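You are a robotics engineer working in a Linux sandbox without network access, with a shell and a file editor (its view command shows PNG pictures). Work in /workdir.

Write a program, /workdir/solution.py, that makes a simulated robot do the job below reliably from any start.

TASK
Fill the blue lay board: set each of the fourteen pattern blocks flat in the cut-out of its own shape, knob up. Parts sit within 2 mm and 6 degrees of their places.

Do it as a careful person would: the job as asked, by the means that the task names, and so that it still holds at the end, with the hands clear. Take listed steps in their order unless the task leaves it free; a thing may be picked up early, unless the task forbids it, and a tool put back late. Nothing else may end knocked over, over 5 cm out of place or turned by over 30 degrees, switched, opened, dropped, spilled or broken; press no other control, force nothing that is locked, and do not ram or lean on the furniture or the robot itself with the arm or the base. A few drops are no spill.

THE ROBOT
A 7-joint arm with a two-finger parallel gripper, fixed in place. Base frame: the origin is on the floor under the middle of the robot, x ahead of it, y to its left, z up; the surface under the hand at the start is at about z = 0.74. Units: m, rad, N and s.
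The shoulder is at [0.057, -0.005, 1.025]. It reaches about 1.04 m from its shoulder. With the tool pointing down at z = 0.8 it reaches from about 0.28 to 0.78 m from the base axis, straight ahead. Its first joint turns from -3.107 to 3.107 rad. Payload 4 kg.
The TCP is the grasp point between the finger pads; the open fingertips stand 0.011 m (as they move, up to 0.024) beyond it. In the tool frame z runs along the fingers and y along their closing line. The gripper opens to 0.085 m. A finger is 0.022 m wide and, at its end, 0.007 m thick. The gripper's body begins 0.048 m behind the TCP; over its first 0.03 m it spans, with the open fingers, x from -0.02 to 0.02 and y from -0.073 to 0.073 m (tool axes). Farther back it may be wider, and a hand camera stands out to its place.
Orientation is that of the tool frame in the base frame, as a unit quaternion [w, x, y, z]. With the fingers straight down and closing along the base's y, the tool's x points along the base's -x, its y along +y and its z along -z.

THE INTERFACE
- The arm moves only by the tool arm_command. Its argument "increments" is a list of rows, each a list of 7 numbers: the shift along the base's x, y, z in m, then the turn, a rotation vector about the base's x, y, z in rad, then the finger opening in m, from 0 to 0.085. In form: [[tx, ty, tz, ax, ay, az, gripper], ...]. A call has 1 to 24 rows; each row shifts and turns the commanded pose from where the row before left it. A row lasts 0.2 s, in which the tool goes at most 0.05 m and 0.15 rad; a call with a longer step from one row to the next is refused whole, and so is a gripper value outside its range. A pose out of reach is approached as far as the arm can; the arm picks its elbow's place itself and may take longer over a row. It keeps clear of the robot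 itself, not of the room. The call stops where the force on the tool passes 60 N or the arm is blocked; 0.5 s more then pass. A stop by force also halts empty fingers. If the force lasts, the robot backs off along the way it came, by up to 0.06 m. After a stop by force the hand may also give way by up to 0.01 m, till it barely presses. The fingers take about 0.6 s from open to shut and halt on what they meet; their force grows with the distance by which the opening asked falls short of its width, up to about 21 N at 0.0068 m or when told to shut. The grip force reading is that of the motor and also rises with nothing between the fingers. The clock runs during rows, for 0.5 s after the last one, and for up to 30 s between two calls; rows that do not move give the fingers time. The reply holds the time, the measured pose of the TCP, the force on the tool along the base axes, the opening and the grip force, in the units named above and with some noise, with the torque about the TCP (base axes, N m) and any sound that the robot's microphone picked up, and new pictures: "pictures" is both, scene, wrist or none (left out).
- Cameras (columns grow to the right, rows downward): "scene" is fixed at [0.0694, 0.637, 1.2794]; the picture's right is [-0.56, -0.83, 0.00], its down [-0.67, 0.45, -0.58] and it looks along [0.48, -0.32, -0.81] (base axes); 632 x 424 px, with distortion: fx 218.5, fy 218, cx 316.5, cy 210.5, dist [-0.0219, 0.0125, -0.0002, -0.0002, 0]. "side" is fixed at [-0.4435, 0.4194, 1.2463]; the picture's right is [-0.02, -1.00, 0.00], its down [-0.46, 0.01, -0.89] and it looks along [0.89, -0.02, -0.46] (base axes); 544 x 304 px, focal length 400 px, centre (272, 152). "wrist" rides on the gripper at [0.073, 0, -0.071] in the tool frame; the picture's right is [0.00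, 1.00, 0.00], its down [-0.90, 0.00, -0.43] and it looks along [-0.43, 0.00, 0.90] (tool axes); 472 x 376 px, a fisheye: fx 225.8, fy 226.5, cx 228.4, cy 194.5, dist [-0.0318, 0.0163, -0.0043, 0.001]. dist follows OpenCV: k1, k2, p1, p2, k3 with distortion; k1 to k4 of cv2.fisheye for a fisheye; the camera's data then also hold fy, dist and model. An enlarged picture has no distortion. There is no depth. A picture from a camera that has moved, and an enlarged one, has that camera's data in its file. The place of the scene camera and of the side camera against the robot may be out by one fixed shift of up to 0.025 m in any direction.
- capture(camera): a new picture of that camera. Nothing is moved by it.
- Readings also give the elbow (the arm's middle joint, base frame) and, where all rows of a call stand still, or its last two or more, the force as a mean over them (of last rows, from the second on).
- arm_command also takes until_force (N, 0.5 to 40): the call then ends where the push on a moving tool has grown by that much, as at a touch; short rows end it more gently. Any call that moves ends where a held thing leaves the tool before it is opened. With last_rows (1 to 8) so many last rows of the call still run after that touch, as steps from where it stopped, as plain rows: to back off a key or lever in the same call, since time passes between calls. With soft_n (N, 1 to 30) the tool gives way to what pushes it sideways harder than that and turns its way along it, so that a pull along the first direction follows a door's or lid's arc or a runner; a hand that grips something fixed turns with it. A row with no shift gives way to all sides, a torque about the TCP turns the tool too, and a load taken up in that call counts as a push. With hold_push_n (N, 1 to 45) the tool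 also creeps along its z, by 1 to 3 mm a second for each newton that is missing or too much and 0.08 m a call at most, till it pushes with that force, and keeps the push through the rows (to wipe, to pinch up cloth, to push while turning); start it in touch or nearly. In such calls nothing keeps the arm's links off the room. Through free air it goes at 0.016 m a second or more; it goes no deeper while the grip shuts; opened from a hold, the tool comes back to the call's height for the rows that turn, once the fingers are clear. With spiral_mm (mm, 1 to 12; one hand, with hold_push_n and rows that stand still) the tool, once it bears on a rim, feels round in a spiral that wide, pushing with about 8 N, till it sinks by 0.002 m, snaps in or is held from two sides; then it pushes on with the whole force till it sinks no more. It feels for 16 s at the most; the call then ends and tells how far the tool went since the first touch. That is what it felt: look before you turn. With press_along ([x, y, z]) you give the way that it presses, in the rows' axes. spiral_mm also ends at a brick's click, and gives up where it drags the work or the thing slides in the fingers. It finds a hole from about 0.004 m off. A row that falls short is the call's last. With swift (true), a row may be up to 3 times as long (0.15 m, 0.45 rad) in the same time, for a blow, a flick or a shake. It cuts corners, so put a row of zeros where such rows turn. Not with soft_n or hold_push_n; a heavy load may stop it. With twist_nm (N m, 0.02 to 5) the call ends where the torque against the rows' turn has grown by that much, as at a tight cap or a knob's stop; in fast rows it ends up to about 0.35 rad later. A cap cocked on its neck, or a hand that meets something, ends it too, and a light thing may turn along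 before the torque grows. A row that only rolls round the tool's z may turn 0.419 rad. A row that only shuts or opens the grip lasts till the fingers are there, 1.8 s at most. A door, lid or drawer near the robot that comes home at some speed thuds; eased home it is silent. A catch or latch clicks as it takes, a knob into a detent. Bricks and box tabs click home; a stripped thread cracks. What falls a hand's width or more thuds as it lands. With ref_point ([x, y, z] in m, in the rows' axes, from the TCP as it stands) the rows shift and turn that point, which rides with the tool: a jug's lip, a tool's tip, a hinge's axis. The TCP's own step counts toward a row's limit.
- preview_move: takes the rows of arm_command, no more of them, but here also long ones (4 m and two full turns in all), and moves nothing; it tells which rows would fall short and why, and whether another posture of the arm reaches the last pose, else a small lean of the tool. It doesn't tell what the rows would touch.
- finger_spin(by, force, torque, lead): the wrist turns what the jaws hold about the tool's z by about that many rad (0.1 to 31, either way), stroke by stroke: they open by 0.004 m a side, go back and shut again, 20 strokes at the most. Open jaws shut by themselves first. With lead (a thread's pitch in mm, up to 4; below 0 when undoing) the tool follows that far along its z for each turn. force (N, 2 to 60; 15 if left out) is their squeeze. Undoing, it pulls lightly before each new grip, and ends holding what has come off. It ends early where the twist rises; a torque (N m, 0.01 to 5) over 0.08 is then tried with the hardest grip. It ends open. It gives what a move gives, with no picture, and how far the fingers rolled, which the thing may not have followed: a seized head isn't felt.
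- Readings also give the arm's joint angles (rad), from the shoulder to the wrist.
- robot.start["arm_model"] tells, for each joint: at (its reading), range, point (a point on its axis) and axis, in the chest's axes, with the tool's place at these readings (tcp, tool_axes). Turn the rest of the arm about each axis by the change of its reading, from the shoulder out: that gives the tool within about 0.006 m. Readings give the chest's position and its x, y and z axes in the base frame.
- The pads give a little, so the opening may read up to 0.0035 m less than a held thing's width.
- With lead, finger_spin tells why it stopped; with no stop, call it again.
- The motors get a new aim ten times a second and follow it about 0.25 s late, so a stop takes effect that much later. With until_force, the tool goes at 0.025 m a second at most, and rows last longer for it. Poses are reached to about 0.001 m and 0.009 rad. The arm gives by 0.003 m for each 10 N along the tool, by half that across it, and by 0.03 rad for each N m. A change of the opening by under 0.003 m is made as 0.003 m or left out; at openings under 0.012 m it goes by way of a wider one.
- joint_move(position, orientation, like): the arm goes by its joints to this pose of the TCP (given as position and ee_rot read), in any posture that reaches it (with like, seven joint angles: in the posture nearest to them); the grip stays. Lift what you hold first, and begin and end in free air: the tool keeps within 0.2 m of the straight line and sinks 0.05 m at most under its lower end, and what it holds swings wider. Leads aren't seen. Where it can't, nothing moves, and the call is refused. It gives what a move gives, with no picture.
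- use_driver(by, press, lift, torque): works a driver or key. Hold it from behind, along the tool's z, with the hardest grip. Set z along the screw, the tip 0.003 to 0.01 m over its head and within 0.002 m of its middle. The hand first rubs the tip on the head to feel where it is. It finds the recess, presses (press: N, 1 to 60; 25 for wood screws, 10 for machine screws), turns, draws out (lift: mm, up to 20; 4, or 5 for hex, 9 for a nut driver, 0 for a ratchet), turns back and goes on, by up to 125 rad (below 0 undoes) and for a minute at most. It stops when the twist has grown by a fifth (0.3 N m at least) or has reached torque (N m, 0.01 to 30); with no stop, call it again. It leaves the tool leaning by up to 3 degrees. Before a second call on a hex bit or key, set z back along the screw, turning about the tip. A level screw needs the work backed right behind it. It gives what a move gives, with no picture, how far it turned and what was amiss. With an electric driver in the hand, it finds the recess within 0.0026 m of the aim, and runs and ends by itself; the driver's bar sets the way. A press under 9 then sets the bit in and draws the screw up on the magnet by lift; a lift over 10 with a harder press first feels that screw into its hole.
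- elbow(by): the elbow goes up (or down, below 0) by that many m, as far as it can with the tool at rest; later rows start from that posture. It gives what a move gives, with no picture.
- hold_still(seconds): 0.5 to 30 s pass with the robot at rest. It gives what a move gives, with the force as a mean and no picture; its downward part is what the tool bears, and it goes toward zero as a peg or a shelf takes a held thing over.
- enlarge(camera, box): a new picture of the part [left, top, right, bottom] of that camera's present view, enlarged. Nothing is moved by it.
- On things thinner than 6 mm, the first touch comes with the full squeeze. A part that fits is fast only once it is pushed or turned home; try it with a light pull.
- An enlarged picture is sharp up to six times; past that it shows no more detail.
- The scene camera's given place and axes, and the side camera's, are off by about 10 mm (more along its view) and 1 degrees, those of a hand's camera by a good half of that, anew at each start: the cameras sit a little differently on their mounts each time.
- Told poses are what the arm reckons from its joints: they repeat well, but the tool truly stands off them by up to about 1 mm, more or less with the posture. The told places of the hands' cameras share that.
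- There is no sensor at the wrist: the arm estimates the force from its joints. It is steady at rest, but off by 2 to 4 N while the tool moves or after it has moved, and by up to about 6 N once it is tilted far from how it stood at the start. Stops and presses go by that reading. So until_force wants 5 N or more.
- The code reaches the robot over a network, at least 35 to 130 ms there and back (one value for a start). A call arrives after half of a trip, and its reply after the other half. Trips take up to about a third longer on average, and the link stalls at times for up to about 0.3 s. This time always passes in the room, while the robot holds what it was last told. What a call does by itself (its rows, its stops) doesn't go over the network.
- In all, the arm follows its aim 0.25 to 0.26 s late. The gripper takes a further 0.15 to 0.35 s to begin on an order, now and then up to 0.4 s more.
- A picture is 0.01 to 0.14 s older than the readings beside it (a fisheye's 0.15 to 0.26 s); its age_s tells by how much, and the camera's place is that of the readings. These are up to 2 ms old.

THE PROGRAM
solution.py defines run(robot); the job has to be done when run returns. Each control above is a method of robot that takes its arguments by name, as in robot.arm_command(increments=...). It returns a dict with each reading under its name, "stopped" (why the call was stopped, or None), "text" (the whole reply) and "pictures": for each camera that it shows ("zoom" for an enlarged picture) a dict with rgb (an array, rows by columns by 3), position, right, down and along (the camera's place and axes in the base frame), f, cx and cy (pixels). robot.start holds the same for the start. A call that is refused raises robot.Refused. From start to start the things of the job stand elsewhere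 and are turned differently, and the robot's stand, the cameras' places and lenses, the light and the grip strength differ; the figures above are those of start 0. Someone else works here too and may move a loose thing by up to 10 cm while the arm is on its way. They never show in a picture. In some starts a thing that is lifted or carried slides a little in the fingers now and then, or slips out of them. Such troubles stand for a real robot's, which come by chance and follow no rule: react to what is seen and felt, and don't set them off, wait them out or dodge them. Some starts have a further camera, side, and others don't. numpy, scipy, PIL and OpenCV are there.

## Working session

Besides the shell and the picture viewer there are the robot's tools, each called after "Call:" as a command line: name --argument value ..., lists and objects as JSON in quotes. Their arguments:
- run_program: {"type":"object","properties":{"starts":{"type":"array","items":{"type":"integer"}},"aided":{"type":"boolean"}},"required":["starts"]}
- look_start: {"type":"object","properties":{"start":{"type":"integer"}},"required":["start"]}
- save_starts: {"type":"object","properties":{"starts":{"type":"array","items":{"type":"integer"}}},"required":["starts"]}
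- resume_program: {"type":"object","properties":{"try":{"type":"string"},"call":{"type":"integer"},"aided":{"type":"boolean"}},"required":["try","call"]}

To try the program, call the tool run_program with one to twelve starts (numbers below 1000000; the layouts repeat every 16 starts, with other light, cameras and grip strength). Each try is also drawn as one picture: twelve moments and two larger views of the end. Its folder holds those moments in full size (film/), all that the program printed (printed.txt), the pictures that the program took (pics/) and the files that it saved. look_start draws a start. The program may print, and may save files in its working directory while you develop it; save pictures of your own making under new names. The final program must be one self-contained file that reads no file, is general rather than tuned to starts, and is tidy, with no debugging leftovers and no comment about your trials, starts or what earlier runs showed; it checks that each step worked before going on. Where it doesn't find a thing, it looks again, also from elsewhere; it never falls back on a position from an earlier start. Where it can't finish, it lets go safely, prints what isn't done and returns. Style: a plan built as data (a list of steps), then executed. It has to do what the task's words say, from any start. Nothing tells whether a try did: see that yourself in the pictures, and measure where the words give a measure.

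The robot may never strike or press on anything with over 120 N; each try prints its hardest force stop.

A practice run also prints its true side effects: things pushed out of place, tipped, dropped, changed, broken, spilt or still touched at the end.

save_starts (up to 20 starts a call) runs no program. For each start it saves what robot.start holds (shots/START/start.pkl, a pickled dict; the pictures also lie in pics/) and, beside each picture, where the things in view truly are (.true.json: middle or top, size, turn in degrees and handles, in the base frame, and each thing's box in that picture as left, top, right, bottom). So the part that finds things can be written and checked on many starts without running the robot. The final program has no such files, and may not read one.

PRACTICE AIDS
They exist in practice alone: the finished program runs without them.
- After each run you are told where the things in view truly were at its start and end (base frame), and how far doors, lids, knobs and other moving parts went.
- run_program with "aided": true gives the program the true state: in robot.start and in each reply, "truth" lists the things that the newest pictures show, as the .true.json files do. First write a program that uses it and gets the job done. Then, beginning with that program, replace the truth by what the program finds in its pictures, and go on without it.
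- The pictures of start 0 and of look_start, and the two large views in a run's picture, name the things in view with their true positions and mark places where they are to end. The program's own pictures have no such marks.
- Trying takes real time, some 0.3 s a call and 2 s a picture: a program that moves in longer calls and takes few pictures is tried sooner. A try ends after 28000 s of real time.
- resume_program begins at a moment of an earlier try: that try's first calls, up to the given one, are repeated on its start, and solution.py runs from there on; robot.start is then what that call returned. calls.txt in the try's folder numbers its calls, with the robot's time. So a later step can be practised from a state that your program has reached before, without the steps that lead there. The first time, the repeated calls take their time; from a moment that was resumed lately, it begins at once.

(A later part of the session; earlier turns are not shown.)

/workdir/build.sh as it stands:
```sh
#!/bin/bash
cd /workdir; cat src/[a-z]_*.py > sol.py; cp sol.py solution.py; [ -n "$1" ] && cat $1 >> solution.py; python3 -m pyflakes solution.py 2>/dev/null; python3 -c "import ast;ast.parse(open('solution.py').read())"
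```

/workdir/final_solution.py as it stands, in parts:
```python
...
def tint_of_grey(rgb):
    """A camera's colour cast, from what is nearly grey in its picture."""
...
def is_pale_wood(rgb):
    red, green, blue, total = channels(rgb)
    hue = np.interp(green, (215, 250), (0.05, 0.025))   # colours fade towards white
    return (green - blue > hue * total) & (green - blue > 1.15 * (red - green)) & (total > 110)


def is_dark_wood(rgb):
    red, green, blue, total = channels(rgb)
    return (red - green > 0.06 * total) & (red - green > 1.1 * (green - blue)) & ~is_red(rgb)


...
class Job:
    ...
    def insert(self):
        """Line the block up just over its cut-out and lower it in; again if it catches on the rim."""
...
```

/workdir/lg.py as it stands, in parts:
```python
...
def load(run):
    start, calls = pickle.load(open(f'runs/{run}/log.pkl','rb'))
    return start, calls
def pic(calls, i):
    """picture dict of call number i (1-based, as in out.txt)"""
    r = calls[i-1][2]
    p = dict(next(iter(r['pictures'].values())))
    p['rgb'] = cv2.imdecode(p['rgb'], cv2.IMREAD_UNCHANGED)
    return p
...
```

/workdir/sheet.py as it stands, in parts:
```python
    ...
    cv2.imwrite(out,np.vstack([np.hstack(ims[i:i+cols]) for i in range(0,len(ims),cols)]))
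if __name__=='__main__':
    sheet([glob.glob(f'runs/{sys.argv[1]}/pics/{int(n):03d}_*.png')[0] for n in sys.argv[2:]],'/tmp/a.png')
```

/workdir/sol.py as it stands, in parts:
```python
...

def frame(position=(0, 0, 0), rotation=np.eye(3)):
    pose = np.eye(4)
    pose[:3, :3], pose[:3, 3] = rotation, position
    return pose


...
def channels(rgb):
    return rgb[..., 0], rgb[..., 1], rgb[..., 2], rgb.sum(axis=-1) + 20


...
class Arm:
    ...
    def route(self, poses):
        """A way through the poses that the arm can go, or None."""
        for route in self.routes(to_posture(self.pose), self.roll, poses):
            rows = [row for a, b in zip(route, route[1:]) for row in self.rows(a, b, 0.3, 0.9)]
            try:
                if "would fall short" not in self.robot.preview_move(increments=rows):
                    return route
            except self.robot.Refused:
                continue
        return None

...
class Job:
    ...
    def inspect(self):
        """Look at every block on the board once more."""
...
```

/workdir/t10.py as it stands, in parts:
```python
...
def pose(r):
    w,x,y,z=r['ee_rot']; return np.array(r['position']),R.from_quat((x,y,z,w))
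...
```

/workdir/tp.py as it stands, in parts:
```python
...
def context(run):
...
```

View /tmp/b.png

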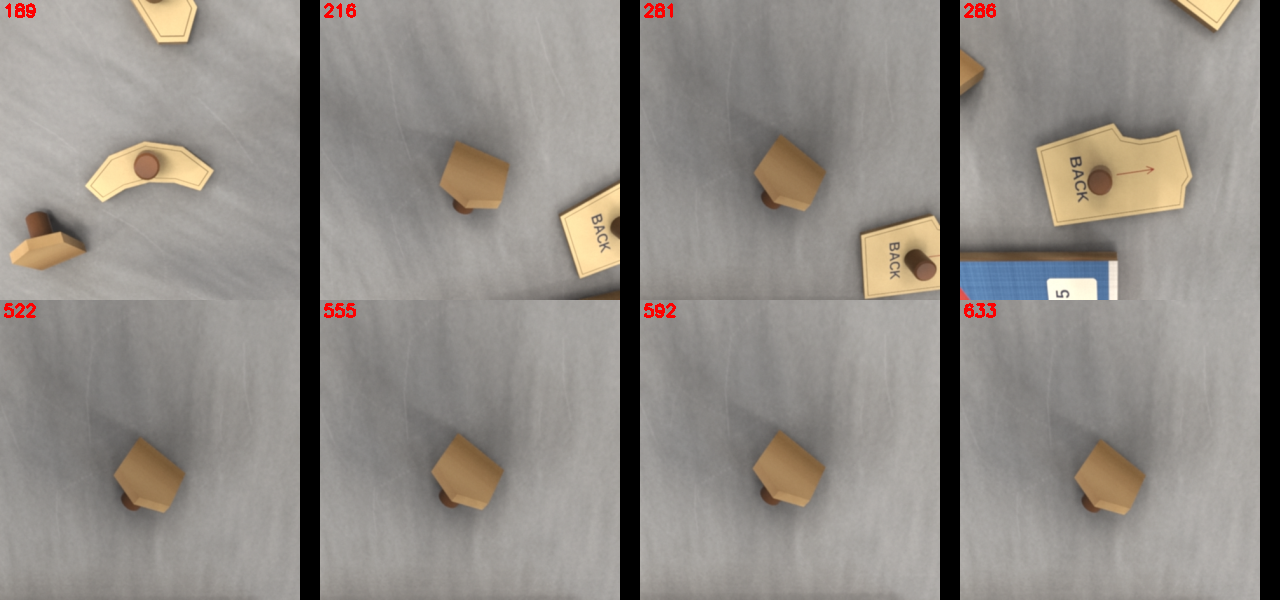

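View /tmp/a.png

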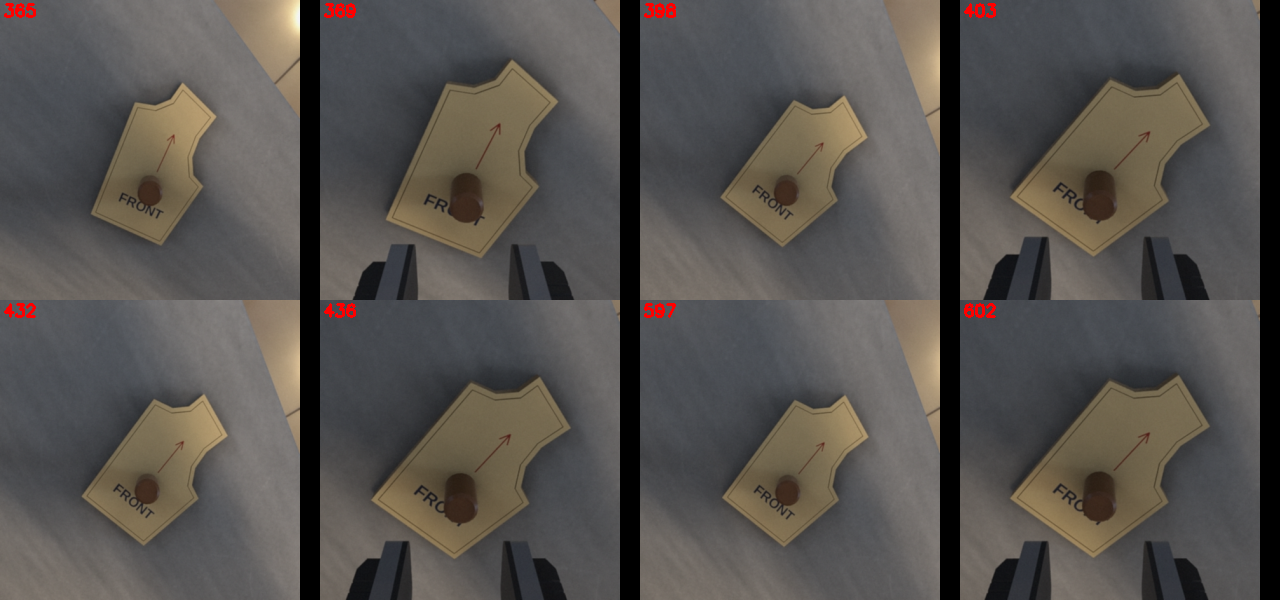

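```bash
cd /workdir && ./build.sh dbg.py; cat lg.py; cat dbg_top.py; cat dbg_drop.py
```

```text
import pickle, cv2, numpy as np
def load(run):
    start, calls = pickle.load(open(f'runs/{run}/log.pkl','rb'))
    return start, calls
def pic(calls, i):
    """picture dict of call number i (1-based, as in out.txt)"""
    r = calls[i-1][2]
    p = dict(next(iter(r['pictures'].values())))
    p['rgb'] = cv2.imdecode(p['rgb'], cv2.IMREAD_UNCHANGED)
    return p
def bgr(calls,i): return pic(calls,i)['rgb'][...,::-1].copy()


# ---- development logging (not part of the final program)
import pickle as _pickle, traceback as _tb, time as _time
np.set_printoptions(precision=2, suppress=True, linewidth=200)
_run = run
_out = None
_calls = []
def trace(*words):
    print("%3d" % len(_calls), *[np.round(w, 4).tolist() if isinstance(w, np.ndarray) and np.abs(w).max() < 1.0 and words[0] in ("identify", "fetch", "bench") else w for w in words], file=_out, flush=True)
class _Spy:
    def __init__(self, robot):
        self._r = robot; self.start = robot.start; self.Refused = robot.Refused
    def __getattr__(self, name):
        def call(**kw):
            try:
                r = getattr(self._r, name)(**kw)
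            except self._r.Refused as e:
                _calls.append((name, kw, "refused " + str(e))); trace("REFUSED", name, str(e)[:200]); raise
            _calls.append((name, kw, {k: v for k, v in r.items() if k != "pictures"} | {"pictures": {c: dict(p, rgb=cv2.imencode(".png", p["rgb"])[1]) for c, p in r.get("pictures", {}).items()}}))
            if r.get("stopped") and "until_force" not in kw: trace("STOPPED", r["stopped"])
            extra = [k for k in r if "sound" in k or "heard" in k]
            if extra: trace("SOUND", {k: r[k] for k in extra})
            return r
        return call
def run(robot):
    global _out
    _out = open("out.txt", "w"); t0 = _time.time()
    try:
        _run(_Spy(robot))
    except Exception:
        _tb.print_exc(file=_out); _tb.print_exc()
    finally:
        _pickle.dump((robot.start, _calls), open("log.pkl", "wb")); trace("real s", round(_time.time() - t0), "cpu", round(_time.process_time())); _out.close()

# ---- development only: lay narrow blocks on their side, to exercise the recovery
_rng = np.random.default_rng(int(_time.time()))
_dropped = {}
_bring, _near = Job.bring_over, Job.bring_near
_due = [False]
def _report(self, word):
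    r = self.robot.capture(camera="wrist")
    trace(word, [(t["name"], t["centre"], t["tilt"]) for t in r.get("truth", []) if "block" in t["name"] and np.linalg.norm(np.array(t["centre"][:2]) - self.arm.pose[:2, 3]) < 0.12 and (t["tilt"] > 1 or abs(t["centre"][2] - 0.767) > 0.001)])
def bring_near(self):
    _near(self); _due[0] = False
    arm, cutout = self.arm, self.block.cutout
    w = cv2.minAreaRect(cutout.edge.astype(np.float32))
    if min(w[1]) > 0.033 or _dropped.get(id(cutout), 0) >= 1 or self.block.pose[2, 3] > 0.75: return
    across = heading(self.block.pose) + np.radians(w[2]) + (0 if w[1][0] < w[1][1] else np.pi / 2)
    for yaw in _rng.permutation([across, across + np.pi]):
        g = grasp_pose(self.block, yaw, np.radians(-25))
        if arm.allows(g) and arm.route([backed_off(self.block, g, 0.05), g]):
            self.grasp, _due[0] = g, True
            return
def bring_over(self):
    arm, cutout = self.arm, self.block.cutout
    if not _due[0]: return _bring(self)
    _due[0] = False
    _dropped[id(cutout)] = _dropped.get(id(cutout), 0) + 1
    for _ in range(500):
        if _rng.random() < 0.8:
            place, z = carry(self.board, _rng.uniform(-1, 1, 2) * (BOARD_HALF - 0.02))[:2], BOARD_Z
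        else:
            place, z = self.free_places(self.block.pose[:2, 3], 0.05)[0], BENCH_Z
        pose = touching_pose((*place, z), 0, _rng.uniform(0, 6.3), np.radians(55))
        low = min(carry(pose, arm.load)[:, 2].min(), z)
        pose = raised(pose, z + 0.005 - low)
        knobs = [carry(c.rest, c.knob)[:2] for c in self.filled]
        if min([np.linalg.norm(k - place) for k in knobs], default=1) < 0.04: continue
        if arm.excess(pose) < 0 and arm.route([raised(pose, 0.06), pose]): break
    arm.travel(raised(pose, 0.06))
    arm.shift(pose, 0.01, until_force=8)
    load, arm.load = arm.load, np.zeros((0, 3))
    arm.grip(0.03)
    arm.shift(arm.pose @ frame((0, 0, -0.02)))
    arm.shift(raised(arm.pose, 0.06))
    arm.travel(arm.within_bounds(tool_pose((*place, 0.86), to_posture(arm.pose)[5])))
    _report(self, "DROP")
    arm.opening = 0.0
    arm.load = load
    arm.send(arm.rest(5))
Job.bring_over, Job.bring_near = bring_over, bring_near
_up = Job.set_upright
def set_upright(self):
    _up(self); self.look_at(at_height(self.litter[-1] + ring(0.05), LYING_Z), LOOK_Z); _report(self, "RIGHTED")
Job.set_upright = set_upright

# ---- development only: shove the board once, to exercise following it
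_check = Job.check
_pushed = []
def check(self):
    _check(self)
    if len(self.filled) in (3, 11) and len(self.filled) not in _pushed:
        _pushed.append(len(self.filled))
        arm = self.arm
        board = self.moved @ self.board
        for x in (0.06, -0.06, 0.0, 0.1, -0.1):
            place = carry(board, (x, -BOARD_HALF[1] - 0.02))
            if min([np.linalg.norm(place[:2] - o) for o in self.litter], default=1) > 0.075: break
        pose = touching_pose((*place[:2], BENCH_Z + 0.005), 0, heading(board), 0)
        arm.opening = 0.0
        arm.travel(raised(pose, 0.07)); arm.shift(pose, 0.01, until_force=10)
        arm.shift(frame(0.035 * board[:3, 1]) @ pose, 0.004)
        arm.shift(frame(0.02 * board[:3, 1]) @ pose, 0.004)
        arm.rise(); arm.grip(0.028)
        r = self.robot.capture(camera="scene")
        trace("PUSHED", [(t["centre"], t["yaw"]) for t in r.get("truth", []) if "board" in t["name"]])
Job.check = check


# ---- development logging (not part of the final program)
import pickle as _pickle, traceback as _tb, time as _time
np.set_printoptions(precision=2, suppress=True, linewidth=200)
_run = run
_out = None
_calls = []
def trace(*words):
    print("%3d" % len(_calls), *[np.round(w, 4).tolist() if isinstance(w, np.ndarray) and np.abs(w).max() < 1.0 and words[0] in ("identify", "fetch", "bench") else w for w in words], file=_out, flush=True)
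class _Spy:
    def __init__(self, robot):
        self._r = robot; self.start = robot.start; self.Refused = robot.Refused
    def __getattr__(self, name):
        def call(**kw):
            try:
                r = getattr(self._r, name)(**kw)
            except self._r.Refused as e:
                _calls.append((name, kw, "refused " + str(e))); trace("REFUSED", name, str(e)[:200]); raise
            _calls.append((name, kw, {k: v for k, v in r.items() if k != "pictures"} | {"pictures": {c: dict(p, rgb=cv2.imencode(".png", p["rgb"])[1]) for c, p in r.get("pictures", {}).items()}}))
            if r.get("stopped") and "until_force" not in kw: trace("STOPPED", r["stopped"])
            extra = [k for k in r if "sound" in k or "heard" in k]
            if extra: trace("SOUND", {k: r[k] for k in extra})
            return r
        return call
def run(robot):
    global _out
    _out = open("out.txt", "w"); t0 = _time.time()
    try:
        _run(_Spy(robot))
    except Exception:
        _tb.print_exc(file=_out); _tb.print_exc()
    finally:
        _pickle.dump((robot.start, _calls), open("log.pkl", "wb")); trace("real s", round(_time.time() - t0), "cpu", round(_time.process_time())); _out.close()

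# ---- development only: let blocks fall over the board, to exercise the recovery
_rng = np.random.default_rng(int(_time.time()))
_dropped = {}
_bring = Job.bring_over
def bring_over(self):
    arm, cutout = self.arm, self.block.cutout
    if len(self.filled) < 4 or _dropped.get(id(cutout), 0) >= 1:
        return _bring(self)
    _dropped[id(cutout)] = _dropped.get(id(cutout), 0) + 1
    other = self.filled[_rng.integers(len(self.filled))]
    goal = self.moved @ cutout.seat
    goal[:2, 3] = carry(other.rest, other.knob)[:2] + _rng.normal(0, 0.012, 2)
    pose = arm.within_bounds(arm.aloft(self.pose_for(goal)))
    arm.travel(pose)
    arm.opening = 0.022
    load, arm.load = arm.load, np.zeros((0, 3))
    arm.send(arm.rest(5))
    arm.send([[0, 0, 0.02, 0, 0, 0, 0.022]] + arm.rest(2))
    r = self.robot.capture(camera="wrist")
    trace("DROP", [(t["name"], t["centre"], t["tilt"]) for t in r.get("truth", []) if "block" in t["name"] and np.linalg.norm(np.array(t["centre"][:2]) - pose[:2, 3]) < 0.15 and (t["tilt"] > 1 or abs(t["centre"][2] - 0.767) > 0.001)])
    arm.opening = 0.0
    arm.load = load
    arm.send(arm.rest(3))
Job.bring_over = bring_over
```

Call:
run_program --starts '[4021,4017,4012]' --aided true

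```text
start 4021: the program ran to its end; ended at 745 s after 687 calls; force stops 0; side effects: none; picture: runs/030_start4021/film.png
truly, at the start (base frame, m): skirt block middle [0.708, -0.263, 0.753], turned 131.0 degrees; skirt block middle [0.468, 0.229, 0.753], turned -96.0 degrees; bodice block middle [0.42, -0.473, 0.753], turned 110.0 degrees; bodice block middle [0.694, 0.318, 0.753], turned -8.0 degrees; bodice block middle [0.451, 0.355, 0.753], turned 147.0 degrees; bodice block middle [0.434, -0.252, 0.753], turned -145.0 degrees; sleeve block middle [0.421, 0.521, 0.753], turned -157.0 degrees; sleeve block middle [0.61, -0.464, 0.753], turned 8.0 degrees; yoke block middle [0.569, 0.463, 0.753], turned -92.0 degrees; collar block middle [0.401, -0.095, 0.753], turned 113.0 degrees; facing block middle [0.564, 0.351, 0.753], turned 4.0 degrees; pocket block middle [0.56, -0.226, 0.753], turned 22.0 degrees; cuff block middle [0.511, -0.365, 0.753], turned -165.0 degrees; cuff block middle [0.723, 0.453, 0.753], turned 2.0 degrees
truly, at the end (base frame, m): skirt block middle [0.534, 0.121, 0.767], turned -90.0 degrees; skirt block middle [0.533, 0.056, 0.767], turned 90.0 degrees; bodice block middle [0.641, 0.13, 0.767], turned -90.0 degrees; bodice block middle [0.641, 0.07, 0.767], turned -90.0 degrees; bodice block middle [0.641, 0.011, 0.767], turned -90.0 degrees; bodice block middle [0.642, -0.047, 0.767], turned -90.0 degrees; sleeve block middle [0.62, -0.117, 0.767], turned -90.0 degrees; sleeve block middle [0.567, -0.019, 0.767], turned -90.0 degrees; yoke block middle [0.667, -0.118, 0.767], turned -90.0 degrees; collar block middle [0.518, -0.019, 0.767], turned -90.0 degrees; facing block middle [0.564, -0.085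, 0.767], turned -90.0 degrees; pocket block middle [0.565, -0.133, 0.767], turned -90.0 degrees; cuff block middle [0.519, -0.099, 0.767], turned -90.0 degrees; cuff block middle [0.483, -0.008, 0.767], turned -90.0 degrees; lay board middle [0.575, 0.002, 0.749], turned -90.0 degrees
insert: a block is no longer in the hand as it was
insert: a block is no longer in the hand as it was
pick: a block was moved
pick: a block was moved
pick: a block was moved
bring_over: a block slipped out of the fingers
identify: no block where one was expected
All 14 blocks lie in their cut-outs.

start 4017: the program ran to its end; ended at 484 s after 459 calls; force stops 0; side effects: none; picture: runs/030_start4017/film.png
truly, at the start (base frame, m): skirt block middle [0.585, -0.469, 0.753], turned -101.0 degrees; skirt block middle [0.644, 0.461, 0.753], turned -147.0 degrees; bodice block middle [0.356, -0.323, 0.753], turned 151.0 degrees; bodice block middle [0.499, 0.375, 0.753], turned -110.0 degrees; bodice block middle [0.531, 0.27, 0.753], turned -117.0 degrees; bodice block middle [0.406, -0.212, 0.753], turned 98.0 degrees; sleeve block middle [0.397, 0.268, 0.753], turned -177.0 degrees; sleeve block middle [0.66, -0.357, 0.753], turned -146.0 degrees; yoke block middle [0.454, 0.495, 0.753], turned 8.0 degrees; collar block middle [0.56, -0.29, 0.753], turned -53.0 degrees; facing block middle [0.371, 0.419, 0.753], turned 105.0 degrees; pocket block middle [0.447, -0.385, 0.753], turned 3.0 degrees; cuff block middle [0.63, -0.253, 0.753], turned -113.0 degrees; cuff block middle [0.305, 0.228, 0.753], turned -115.0 degrees; lay board middle [0.525, 0.002, 0.749], turned -90.0 degrees
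truly, at the end (base frame, m): skirt block middle [0.485, 0.121, 0.767], turned -90.0 degrees; skirt block middle [0.484, 0.056, 0.767], turned 90.0 degrees; bodice block middle [0.591, 0.13, 0.767], turned -90.0 degrees; bodice block middle [0.591, 0.07, 0.767], turned -90.0 degrees; bodice block middle [0.592, 0.012, 0.767], turned -90.0 degrees; bodice block middle [0.592, -0.047, 0.767], turned -90.0 degrees; sleeve block middle [0.517, -0.019, 0.767], turned -90.0 degrees; sleeve block middle [0.571, -0.116, 0.767], turned -90.0 degrees; yoke block middle [0.617, -0.116, 0.767], turned -90.0 degrees; collar block middle [0.469, -0.019, 0.767], turned -90.0 degrees; facing block middle [0.514, -0.085, 0.767], turned -90.0 degrees; pocket block middle [0.516, -0.133, 0.767], turned -90.0 degrees; cuff block middle [0.434, -0.008, 0.767], turned -90.0 degrees; cuff block middle [0.47, -0.098, 0.767], turned -90.0 degrees; lay board middle [0.525, 0.002, 0.749], turned -90.0 degrees
pick: a block slipped out of the fingers
All 14 blocks lie in their cut-outs.

start 4012: the program ran to its end; ended at 502 s after 458 calls; force stops 0; side effects: none; picture: runs/030_start4012/film.png
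truly, at the start (base frame, m): skirt block middle [0.805, 0.049, 0.753], turned -128.0 degrees; skirt block middle [0.219, 0.528, 0.753], turned -95.0 degrees; bodice block middle [0.579, -0.017, 0.753], turned -154.0 degrees; bodice block middle [0.273, 0.666, 0.753], turned -30.0 degrees; bodice block middle [0.091, 0.635, 0.753], turned -2.0 degrees; bodice block middle [0.556, 0.118, 0.753], turned 54.0 degrees; sleeve block middle [0.345, 0.601, 0.753], turned 122.0 degrees; sleeve block middle [0.631, 0.243, 0.753], turned 30.0 degrees; yoke block middle [0.227, 0.276, 0.753], turned 110.0 degrees; collar block middle [0.443, 0.066, 0.753], turned -103.0 degrees; facing block middle [0.144, 0.725, 0.753], turned 88.0 degrees; pocket block middle [0.673, 0.1, 0.753], turned -168.0 degrees; cuff block middle [0.643, -0.145, 0.753], turned -44.0 degrees; cuff block middle [0.036, 0.486, 0.753], turned 74.0 degrees; lay board middle [0.405, 0.337, 0.749], turned -45.0 degrees
truly, at the end (base frame, m): skirt block middle [0.292, 0.393, 0.767], turned -45.0 degrees; skirt block middle [0.338, 0.346, 0.767], turned 135.0 degrees; bodice block middle [0.362, 0.474, 0.767], turned -45.0 degrees; bodice block middle [0.404, 0.433, 0.767], turned -45.0 degrees; bodice block middle [0.446, 0.391, 0.767], turned -45.0 degrees; bodice block middle [0.487, 0.35, 0.767], turned -45.0 degrees; sleeve block middle [0.414, 0.316, 0.767], turned -45.0 degrees; sleeve block middle [0.521, 0.285, 0.767], turned -45.0 degrees; yoke block middle [0.555, 0.319, 0.767], turned -45.0 degrees; collar block middle [0.38, 0.283, 0.767], turned -45.0 degrees; facing block middle [0.459, 0.268, 0.767], turned -45.0 degrees; pocket block middle [0.494, 0.234, 0.767], turned -45.0 degrees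; cuff block middle [0.347, 0.265, 0.767], turned -45.0 degrees; cuff block middle [0.436, 0.228, 0.767], turned -45.0 degrees; lay board middle [0.405, 0.337, 0.749], turned -45.0 degrees
All 14 blocks lie in their cut-outs.
```

```bash
cd /workdir && grep -B3 "TROUBLE" runs/030_start4021/out.txt | cut -c1-160; grep " mount " runs/030_start4021/out.txt; python3 - <<'E'
L=open('/workdir/runs/030_start4021/out.txt').read().splitlines()
print('pre',[l.split()[2] for l in L if ' pre-grasp ' in l]); print('held',[l.split()[2] for l in L if ' held ' in l and 'STOPPED' not in l]); print('judge',[l.split()[3] for l in L if ' judge ' in l])
E
```

```text
 70   board 218 234 [-0.02  1.04  0.44] [-0.34  1.58 -0.74]
 70   held 0.73 [ 2.24 -1.69 31.25] [-19.39  -5.61  -4.55] misfit 5.10 knob [ 0.01 -1.72 32.7 ] tilt 20.1
 72   weak 0.58
 72 TROUBLE insert Trouble('a block is no longer in the hand as it was')
--
134 pre-grasp 0.99 [-0.35 -0.32  0.58]
137 grip 0.0128
141   weak 0.52
141 TROUBLE insert Trouble('a block is no longer in the hand as it was')
--
371 judge 8 1.0 misfit 0.67 proud 0.28
375 identify [0.4305, -0.4734] 1 0.85 [0.4275, -0.4734, 0.7459] 0.0
379 pre-grasp 0.63 [-0.13  0.15  0.18]
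379 TROUBLE pick Trouble('a block was moved')
--
403 spots 5 [[0.43, -0.474], [0.403, -0.094], [0.426, 0.515], [0.61, -0.466], [0.716, 0.451]]
407 identify [0.4303, -0.4736] 1 0.8 [0.4275, -0.4732, 0.746] 0.3
411 pre-grasp 0.6 [0.02 0.15 0.71]
411 TROUBLE pick Trouble('a block was moved')
--
435 spots 5 [[0.43, -0.473], [0.404, -0.094], [0.424, 0.515], [0.61, -0.465], [0.715, 0.452]]
439 identify [0.4302, -0.4729] 1 0.8 [0.427, -0.4737, 0.746] 0.3
443 pre-grasp 0.68 [ 0.69  0.56 -0.09]
443 TROUBLE pick Trouble('a block was moved')
--
561 pre-grasp 1.0 [-0.26  0.54  0.69]
564 grip 0.0128
567 STOPPED stopped in row 9: the held thing left the tool; the commanded pose is now the measured one
567 TROUBLE bring_over Trouble('a block slipped out of the fingers')
--
614 judge 7 1.0 misfit 0.83 proud -0.03
618 identify [0.556, -0.1793] 5 0.0 [0.5676, -0.1386, 0.7656] 39.4
618 toppled? 1.36 [ 0.57 -0.13] 0.7853981633974484
618 TROUBLE identify Trouble('no block where one was expected')
 35 mount [ 0.04  3.06 -5.63] [-4.29 -3.83  0.32] 0.0337376603759876
pre ['0.99', '0.96', '0.99', '0.99', '0.99', '0.93', '1.0', '1.0', '1.0', '1.0', '0.99', '1.0', '0.63', '0.6', '0.68', '0.72', '0.99', '1.0', '0.99', '1.0', '1.0', '0.99', '1.0']
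held ['0.73', '0.94', '0.94', '0.92', '0.99', '0.99', '0.99', '0.99', '1.0', '0.99', '1.0', '0.98', '0.99', '0.98', '0.99', '1.0', '1.0', '0.99', '0.99', '0.99', '0.99', '1.0', '1.0', '0.99', '0.99', '0.99', '0.99', '0.99', '1.0', '1.0', '0.99', '0.99', '0.99', '0.98', '0.98', '0.98', '0.99', '1.0', '0.98', '1.0', '1.0', '1.0', '1.0', '1.0', '1.0']
judge ['1.0', '0.99', '1.0', '1.0', '1.0', '1.0', '1.0', '1.0', '1.0', '1.0', '0.99', '1.0', '1.0', '1.0', '1.0', '1.0', '1.0', '1.0', '1.0', '0.99', '1.0', '0.95', '1.0', '0.98', '1.0', '1.0', '0.99', '0.99']
```

```bash
cd /workdir && cat > /tmp/c.py <<'E'
import sys; sys.path.insert(0,'/workdir')
from tp import *
c,L,view=context('030_start4021')
ims=[]
for i in (70,72,141,379):
    v=view(i); print(i,v.tint,tint_of_grey(pic(c,i)['rgb']))
    rgb=v.rgb; s=cv2.GaussianBlur(rgb,(0,0),1.0)
    a=pic(c,i)['rgb'][...,::-1].copy(); b=a.copy(); b[is_pale_wood(s)]=(0,255,0); b[is_dark_wood(s)]=(255,0,255)
    pair=[]
    for im in (a,b):
        k=min(320/im.shape[1],330/im.shape[0]); im=cv2.resize(im,None,fx=k,fy=k,interpolation=cv2.INTER_AREA); pair.append(np.pad(im,((0,330-im.shape[0]),(0,320-im.shape[1]),(0,0))))
    ims.append(np.vstack(pair))
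cv2.imwrite('/tmp/a.png',np.hstack(ims))
E
python3 /tmp/c.py; sed -n 1,200p runs/030_start4021/out.txt | sed -n '8,16p' | cut -c1-170
```

```text
70 [1.090164  1.0031848 0.9054878] [1.0247524  0.9925651  0.98507464]
72 [1.090164  1.0031848 0.9054878] [1.0163265  0.99221796 0.99203193]
141 [1.090164  1.0031848 0.9054878] [1.024648  0.9932433 0.9852941]
379 [1.090164  1.0031848 0.9054878] [0.98888886 0.9925651  1.0186567 ]
 55 spots 14 [[0.56, -0.223], [0.563, 0.353], [0.566, 0.463], [0.515, -0.367], [0.465, 0.228], [0.693, 0.315], [0.434, -0.251], [0.456, 0.356], [0.43, -0.473], [0.709, -0
 59 identify [0.5595, -0.223] 13 1.0 [0.5595, -0.2238, 0.7458] 0.0
 63 pre-grasp 0.99 [-0.35  0.56  0.41]
 66 grip 0.0128
 70   weak 0.69
 70   board 218 234 [-0.02  1.04  0.44] [-0.34  1.58 -0.74]
 70   held 0.73 [ 2.24 -1.69 31.25] [-19.39  -5.61  -4.55] misfit 5.10 knob [ 0.01 -1.72 32.7 ] tilt 20.1
 72   weak 0.58
 72 TROUBLE insert Trouble('a block is no longer in the hand as it was')
```

View /tmp/a.png

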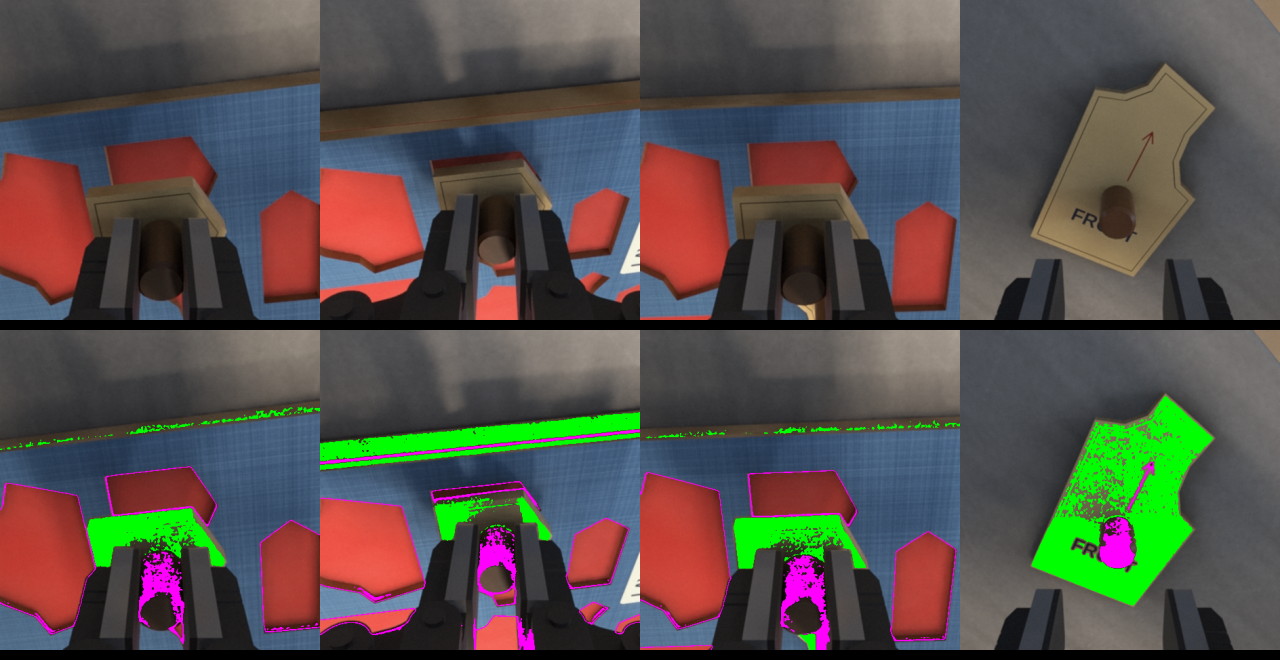

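```bash
cd /workdir && cat > hue.py <<'E'
import glob,json,cv2,numpy as np,os,pickle
from sol import *
from multiprocessing import Pool
def one(run):
    files=sorted(glob.glob(run+'/pics/*_zoom.png'),key=lambda f:int(os.path.basename(f).split('_')[0]))
    if len(files)<60: return None
    js=[json.load(open(f[:-3]+'json')) for f in files]
    ov=[f for f,j in list(zip(files,js))[:22] if j['f']<520 and j['position'][2]>1.0][:5]
    rd=lambda f:cv2.imread(f)[...,::-1].astype(np.float32)
    T=np.median([tint_of_grey(rd(f)) for f in ov],axis=0)
    W,B=[],[]
    for f,j in zip(files[22:],js[22:]):
        rgb=cv2.GaussianBlur(rd(f),(0,0),1.0)
        t=tint_of_grey(rgb); loc=rgb/t; r,g,b,tot=channels(loc)
        grey=(np.abs(g-b)<0.035*tot)&(np.abs(r-g)<0.035*tot)&(g>50)
        if grey.mean()<0.55: continue
        wood=ndimage.binary_erosion(ndimage.binary_closing((g-b>0.045*tot)&(g-b>1.3*(r-g)),iterations=2),iterations=3)
        grey=ndimage.binary_erosion(grey,iterations=4)
        r,g,b,tot=channels(rgb/T); h=(g-b)/tot
        if j['position'][2]<0.95 and wood.sum()>1500: W.append(np.c_[g[wood],h[wood],((r-g)/tot)[wood]][::20])
        B.append(np.c_[g[grey],h[grey],((r-g)/tot)[grey]][::60])
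    return run,T,np.vstack(W),np.vstack(B)
if __name__=='__main__':
    runs=sorted(glob.glob('runs/00[6-9]_*')+glob.glob('runs/017_*')+glob.glob('runs/02*_*')+glob.glob('runs/030_*'))
    with Pool(4) as p: res=[r for r in p.map(one,runs) if r]
    pickle.dump(res,open('/tmp/hue.pkl','wb'))
    bins=[30,70,100,130,170,215,256]
    for run,T,W,B in res:
        s=''
        for lo,hi in zip(bins,bins[1:]):
            w=W[(W[:,0]>=lo)&(W[:,0]<hi),1]; b=B[(B[:,0]>=lo)&(B[:,0]<hi),1]
            s+=' | %3s %3s'%('%d'%(1e3*np.percentile(w,3)) if len(w)>100 else '','%d'%(1e3*np.percentile(b,99.5)) if len(b)>300 else '')
        print(run[5:].replace('_start',' ').ljust(9),'%.2f'%(T[0]/T[2]),s)
E
nproc; time python3 hue.py
```

```text
2
006 1     1.04  |  27  26 |  79  30 |  82  25 |  78  21 |  74  25 |  75    
007 11    1.06  |  25  24 |  83  19 |  83   3 |  79  24 |  77  27 |  75  28
007 7     1.24  |  45  29 |  75  18 |  76  20 |  80  24 |  78   3 |  69    
007 9     1.07  |  74  13 |  85   5 |  84   7 |  83   5 |  78  16 |  78    
008 0     0.98  |      13 |  28  15 |  50  17 |  77  19 |  75  17 |  76  27
008 2     1.20  |  42  26 |  67  11 |  74  10 |  80  26 |  79  11 |  76    
008 3     1.13  |  17  30 |  34  13 |  63   7 |  82  10 |  82  13 |  64  13
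008 4     0.94  |      21 |  24  21 |  62  13 |  69  13 |  73  26 |  74    
008 5     1.05  |      27 |  38  11 |  80   6 |  80   5 |  77  13 |  71  20
008 6     1.16  |  53  10 |  82   7 |  85   3 |  82  13 |  77     |        
009 10    1.08  |  78  24 |  79  20 |  81  10 |  82  16 |  77  15 |  56  27
009 12    1.01  |      18 |  27  23 |  52  17 |  79  24 |  77  34 |  78  34
009 13    1.13  |  57  27 |  57  20 |  47  11 |  55  24 |  75  15 |        
009 14    1.15  |      21 |  34  14 |  63  13 |  70  13 |  68  26 |      20
009 15    0.94  |      21 |      23 |  44  24 |  78  21 |  75  21 |  74  32
009 5     1.05  |      29 |  44  15 |  79  25 |  81  29 |  77  32 |  73  33
009 8     1.03  |  30  26 |  83  17 |  83   7 |  52   4 |  77  26 |  77    
017 2000  1.08  |      21 |  54  11 |  75   8 |  76   7 |  73  26 |  79    
017 2001  1.28  |      22 |  39  13 |  73   9 |  78  23 |  77  29 |        
017 2002  1.21  |  28  25 |  67  21 |  80  15 |  84  26 |  79  26 |  74  32
017 2005  1.04  |      21 |      25 |  47  18 |  72  14 |  71  37 |  69  38
020 1025  1.05  |      30 |  87  21 |  85   5 |  82  32 |  78  29 |  73  31
020 2003  1.15  |      30 |  40  25 |  66  26 |  82  26 |  78  28 |  68  31
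020 2004  1.07  |      21 |  23  21 |  55  10 |  71   7 |  69  35 |  70  31
027 1035  1.24  |      17 |  39  19 |  82   8 |  80  25 |  75  27 |  69  33
027 1057  0.88  |      23 |  14  14 |  45  17 |  79  29 |  78  32 |  78  33
027 1058  1.05  |  15  13 |  58  10 |  81  16 |  79  35 |      26 |        
027 3046  0.97  |  15  23 |  54  10 |  82   8 |  83  12 |  80  29 |  78  31
027 3052  1.01  |      28 |  20  17 |  78  17 |  78  28 |  75  29 |  73  31
027 3061  1.15  |      24 |  25  24 |  56   9 |  60  26 |  75  27 |  75  32
027 3066  1.19  |      27 |      22 |  49  26 |  84  23 |  79  19 |  57  15
027 3118  1.15  |  43  20 |  62  12 |  72  23 |  78  25 |  76  31 |  70  31
028 4003  1.15  |  18  19 |  72   7 |  77   9 |  80   8 |  75  33 |  68    
028 4004  1.03  |      28 |  28  24 |  71  13 |  80   9 |  74  30 |  67    
028 4006  0.91  |  24  24 |  71  15 |  82  21 |  79  24 |  77  85 |  71  84
028 4007  1.08  |      27 |  78  25 |  81  23 |  78   6 |  75  27 |  57  28
028 4008  1.15  |  15  27 |  71  12 |  79  22 |  81  29 |  78  29 |  71  33
028 4009  1.03  |      23 |  47  18 |  82  19 |  82  13 |  79  33 |  79  33
028 4010  1.12  |      15 |  33  12 |  60   6 |  78  18 |  79  12 |  79    
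028 4011  1.10  |       8 |  73   4 |  77  17 |  78  26 |  75  28 |  77    
029 4012  1.13  |  47  21 |  77  14 |  81   7 |  80  28 |  75  31 |  75    
029 4013  1.12  |  19  20 |  63  13 |  79  19 |  81  18 |  77  31 |        
029 4014  1.10  |  20  28 |  52  15 |  81  18 |  81  19 |  78  31 |        
029 4015  1.14  |  29  23 |  66   7 |  78   7 |  80  10 |  78  15 |  72    
029 4016  1.00  |      27 |  48  11 |  77   9 |  73   9 |  69  26 |        
029 4017  1.05  |      23 |      24 |  35  28 |  68  27 |  77  31 |  76  34
029 4018  0.99  |  13  22 |  62  19 |  83  22 |  81  32 |  78  33 |        
029 4021  1.20  |   7  14 |  44  10 |  47  24 |  32  30 |  68  34 |        
030 4012  1.13  |  43  22 |  77  15 |  81   6 |  79   4 |  76  13 |  71    
030 4017  1.05  |      19 |      23 |  36  17 |  72  27 |  77  30 |  76  33
030 4021  1.20  |  17  15 |  47   9 |  49  21 |  37  30 |  73  34 |      29
real	0m58.102s
user	1m47.133s
sys	0m3.651s
```

```bash
cd /workdir && cp sol.py sol_old.py && mkdir -p /tmp/cases && cat > rec.py <<'E'
"""Replay logged runs with the code that made them and record every vision case."""
import sys,pickle,copy,inspect,io,contextlib,os
os.environ['OMP_NUM_THREADS']='1'
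from lg import *
import sol_old as S
class End(BaseException): pass
def one(run):
    start,calls=load(run); pos=[0]; cases=[]
    class Refused(Exception): pass
    class R:
        def __getattr__(self,name):
            def call(**kw):
                if pos[0]>=len(calls) or calls[pos[0]][0]!=name: raise End
                r=calls[pos[0]][2]; pos[0]+=1
                if isinstance(r,str): raise Refused(r)
                if name=='preview_move': return {r['text'] and ('would fall short' if 'would fall short' in r else 'ok'):1}
                r=dict(r)
                if r['pictures']: r['pictures']={k:pic(calls,pos[0]) for k in r['pictures']}
                return r
            return call
    r=R(); r.start=start; r.Refused=Refused
    job=[None]; J=S.Job
    class Job(J):
        def __init__(s,robot): J.__init__(s,robot); job[0]=s
    def ctx(view):
        a=job[0].arm
        return dict(call=pos[0],mount=a.mount,tint=a.tint,covered=np.packbits(view.covered>0))
    def cut(c): return dict(c.__dict__)
    fb,mb,ft=S.fit_block,S.match_block,S.find_toppled
    def fit_block(view,cutout,pose,slack,*a):
        b=fb(view,cutout,pose,slack,*a); who=inspect.stack()[1].function
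        if who in('pick','measure','judge') and not a: cases.append(dict(ctx(view),kind=who,cut=cut(cutout),pose=pose.copy(),slack=slack,score=b.score,out=b.pose.copy()))
        return b
    def match_block(view,planes,cutouts,slack,*a):
        bs=mb(view,planes,cutouts,slack,*a)
        if not a and len(planes)==1: cases.append(dict(ctx(view),kind='identify',cuts=[cut(c) for c in cutouts],planes=planes,slack=slack,score=bs[0].score,out=bs[0].pose.copy(),which=cutouts.index(bs[0].cutout)))
        return bs
    def find_toppled(view,place,level):
        p=ft(view,place,level); cases.append(dict(ctx(view),kind='toppled',cuts=[cut(c) for c in job[0].wanted],place=place,level=level,out=p)); return p
    S.Job,S.fit_block,S.match_block,S.find_toppled=Job,fit_block,match_block,find_toppled
    try:
        with contextlib.redirect_stdout(io.StringIO()): S.run(r)
    except End: pass
    finally: S.Job,S.fit_block,S.match_block,S.find_toppled=J,fb,mb,ft
    pickle.dump(dict(cases=cases,cutouts=[cut(c) for c in job[0].cutouts],mount=job[0].arm.mount,tint=job[0].arm.tint,board=job[0].board),open(f'/tmp/cases/{run}.pkl','wb'))
    return run,pos[0],len(calls),len(cases)
if __name__=='__main__':
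    from multiprocessing import Pool
    with Pool(2) as p:
        for x in p.imap(one,sys.argv[1:]): print(x,flush=True)
E
python3 - <<'E'
from lg import *
s,c=load('030_start4021'); print([ {k:str(v)[:60] for k,v in r.items()} for n,kw,r in c if n=='preview_move'][0])
s,c=load('019_start2004'); print({k:str(v)[:60] for k,v in c[0][2].items()})
E
time python3 rec.py 030_start4021 030_start4017 030_start4012 $(ls runs | grep -E '^(027|020)_')
```

```text
{'stopped': 'None', 'text': 'every row is in reach', 'every row is in reach': '', 'truth': "[{'name': 'skirt block', 'centre': [0.708, -0.263, 0.753], '", 'pictures': '{}'}
{'stopped': 'None', 'text': 'would fall short: row 2 (row 2: joint 1 at its end (1 is at ', 'would fall short': 'row 2 (row 2: joint 1 at its end (1 is at the shoulder); sho', 'truth': "[{'name': 'skirt block', 'centre': [0.716, 0.247, 0.753], 's", 'pictures': '{}'}
('030_start4021', 687, 687, 123)
('030_start4017', 459, 459, 107)
('030_start4012', 458, 458, 109)
('020_start1025', 465, 465, 111)
('020_start2003', 559, 559, 117)
('020_start2004', 614, 614, 118)
('027_start1035', 455, 455, 107)
('027_start1057', 422, 422, 105)
('027_start1058', 593, 593, 125)
('027_start3046', 486, 486, 109)
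('027_start3052', 544, 544, 117)
('027_start3061', 542, 542, 113)
('027_start3066', 472, 472, 113)
('027_start3118', 560, 560, 115)
real	4m2.699s
user	7m2.824s
sys	0m35.054s
```

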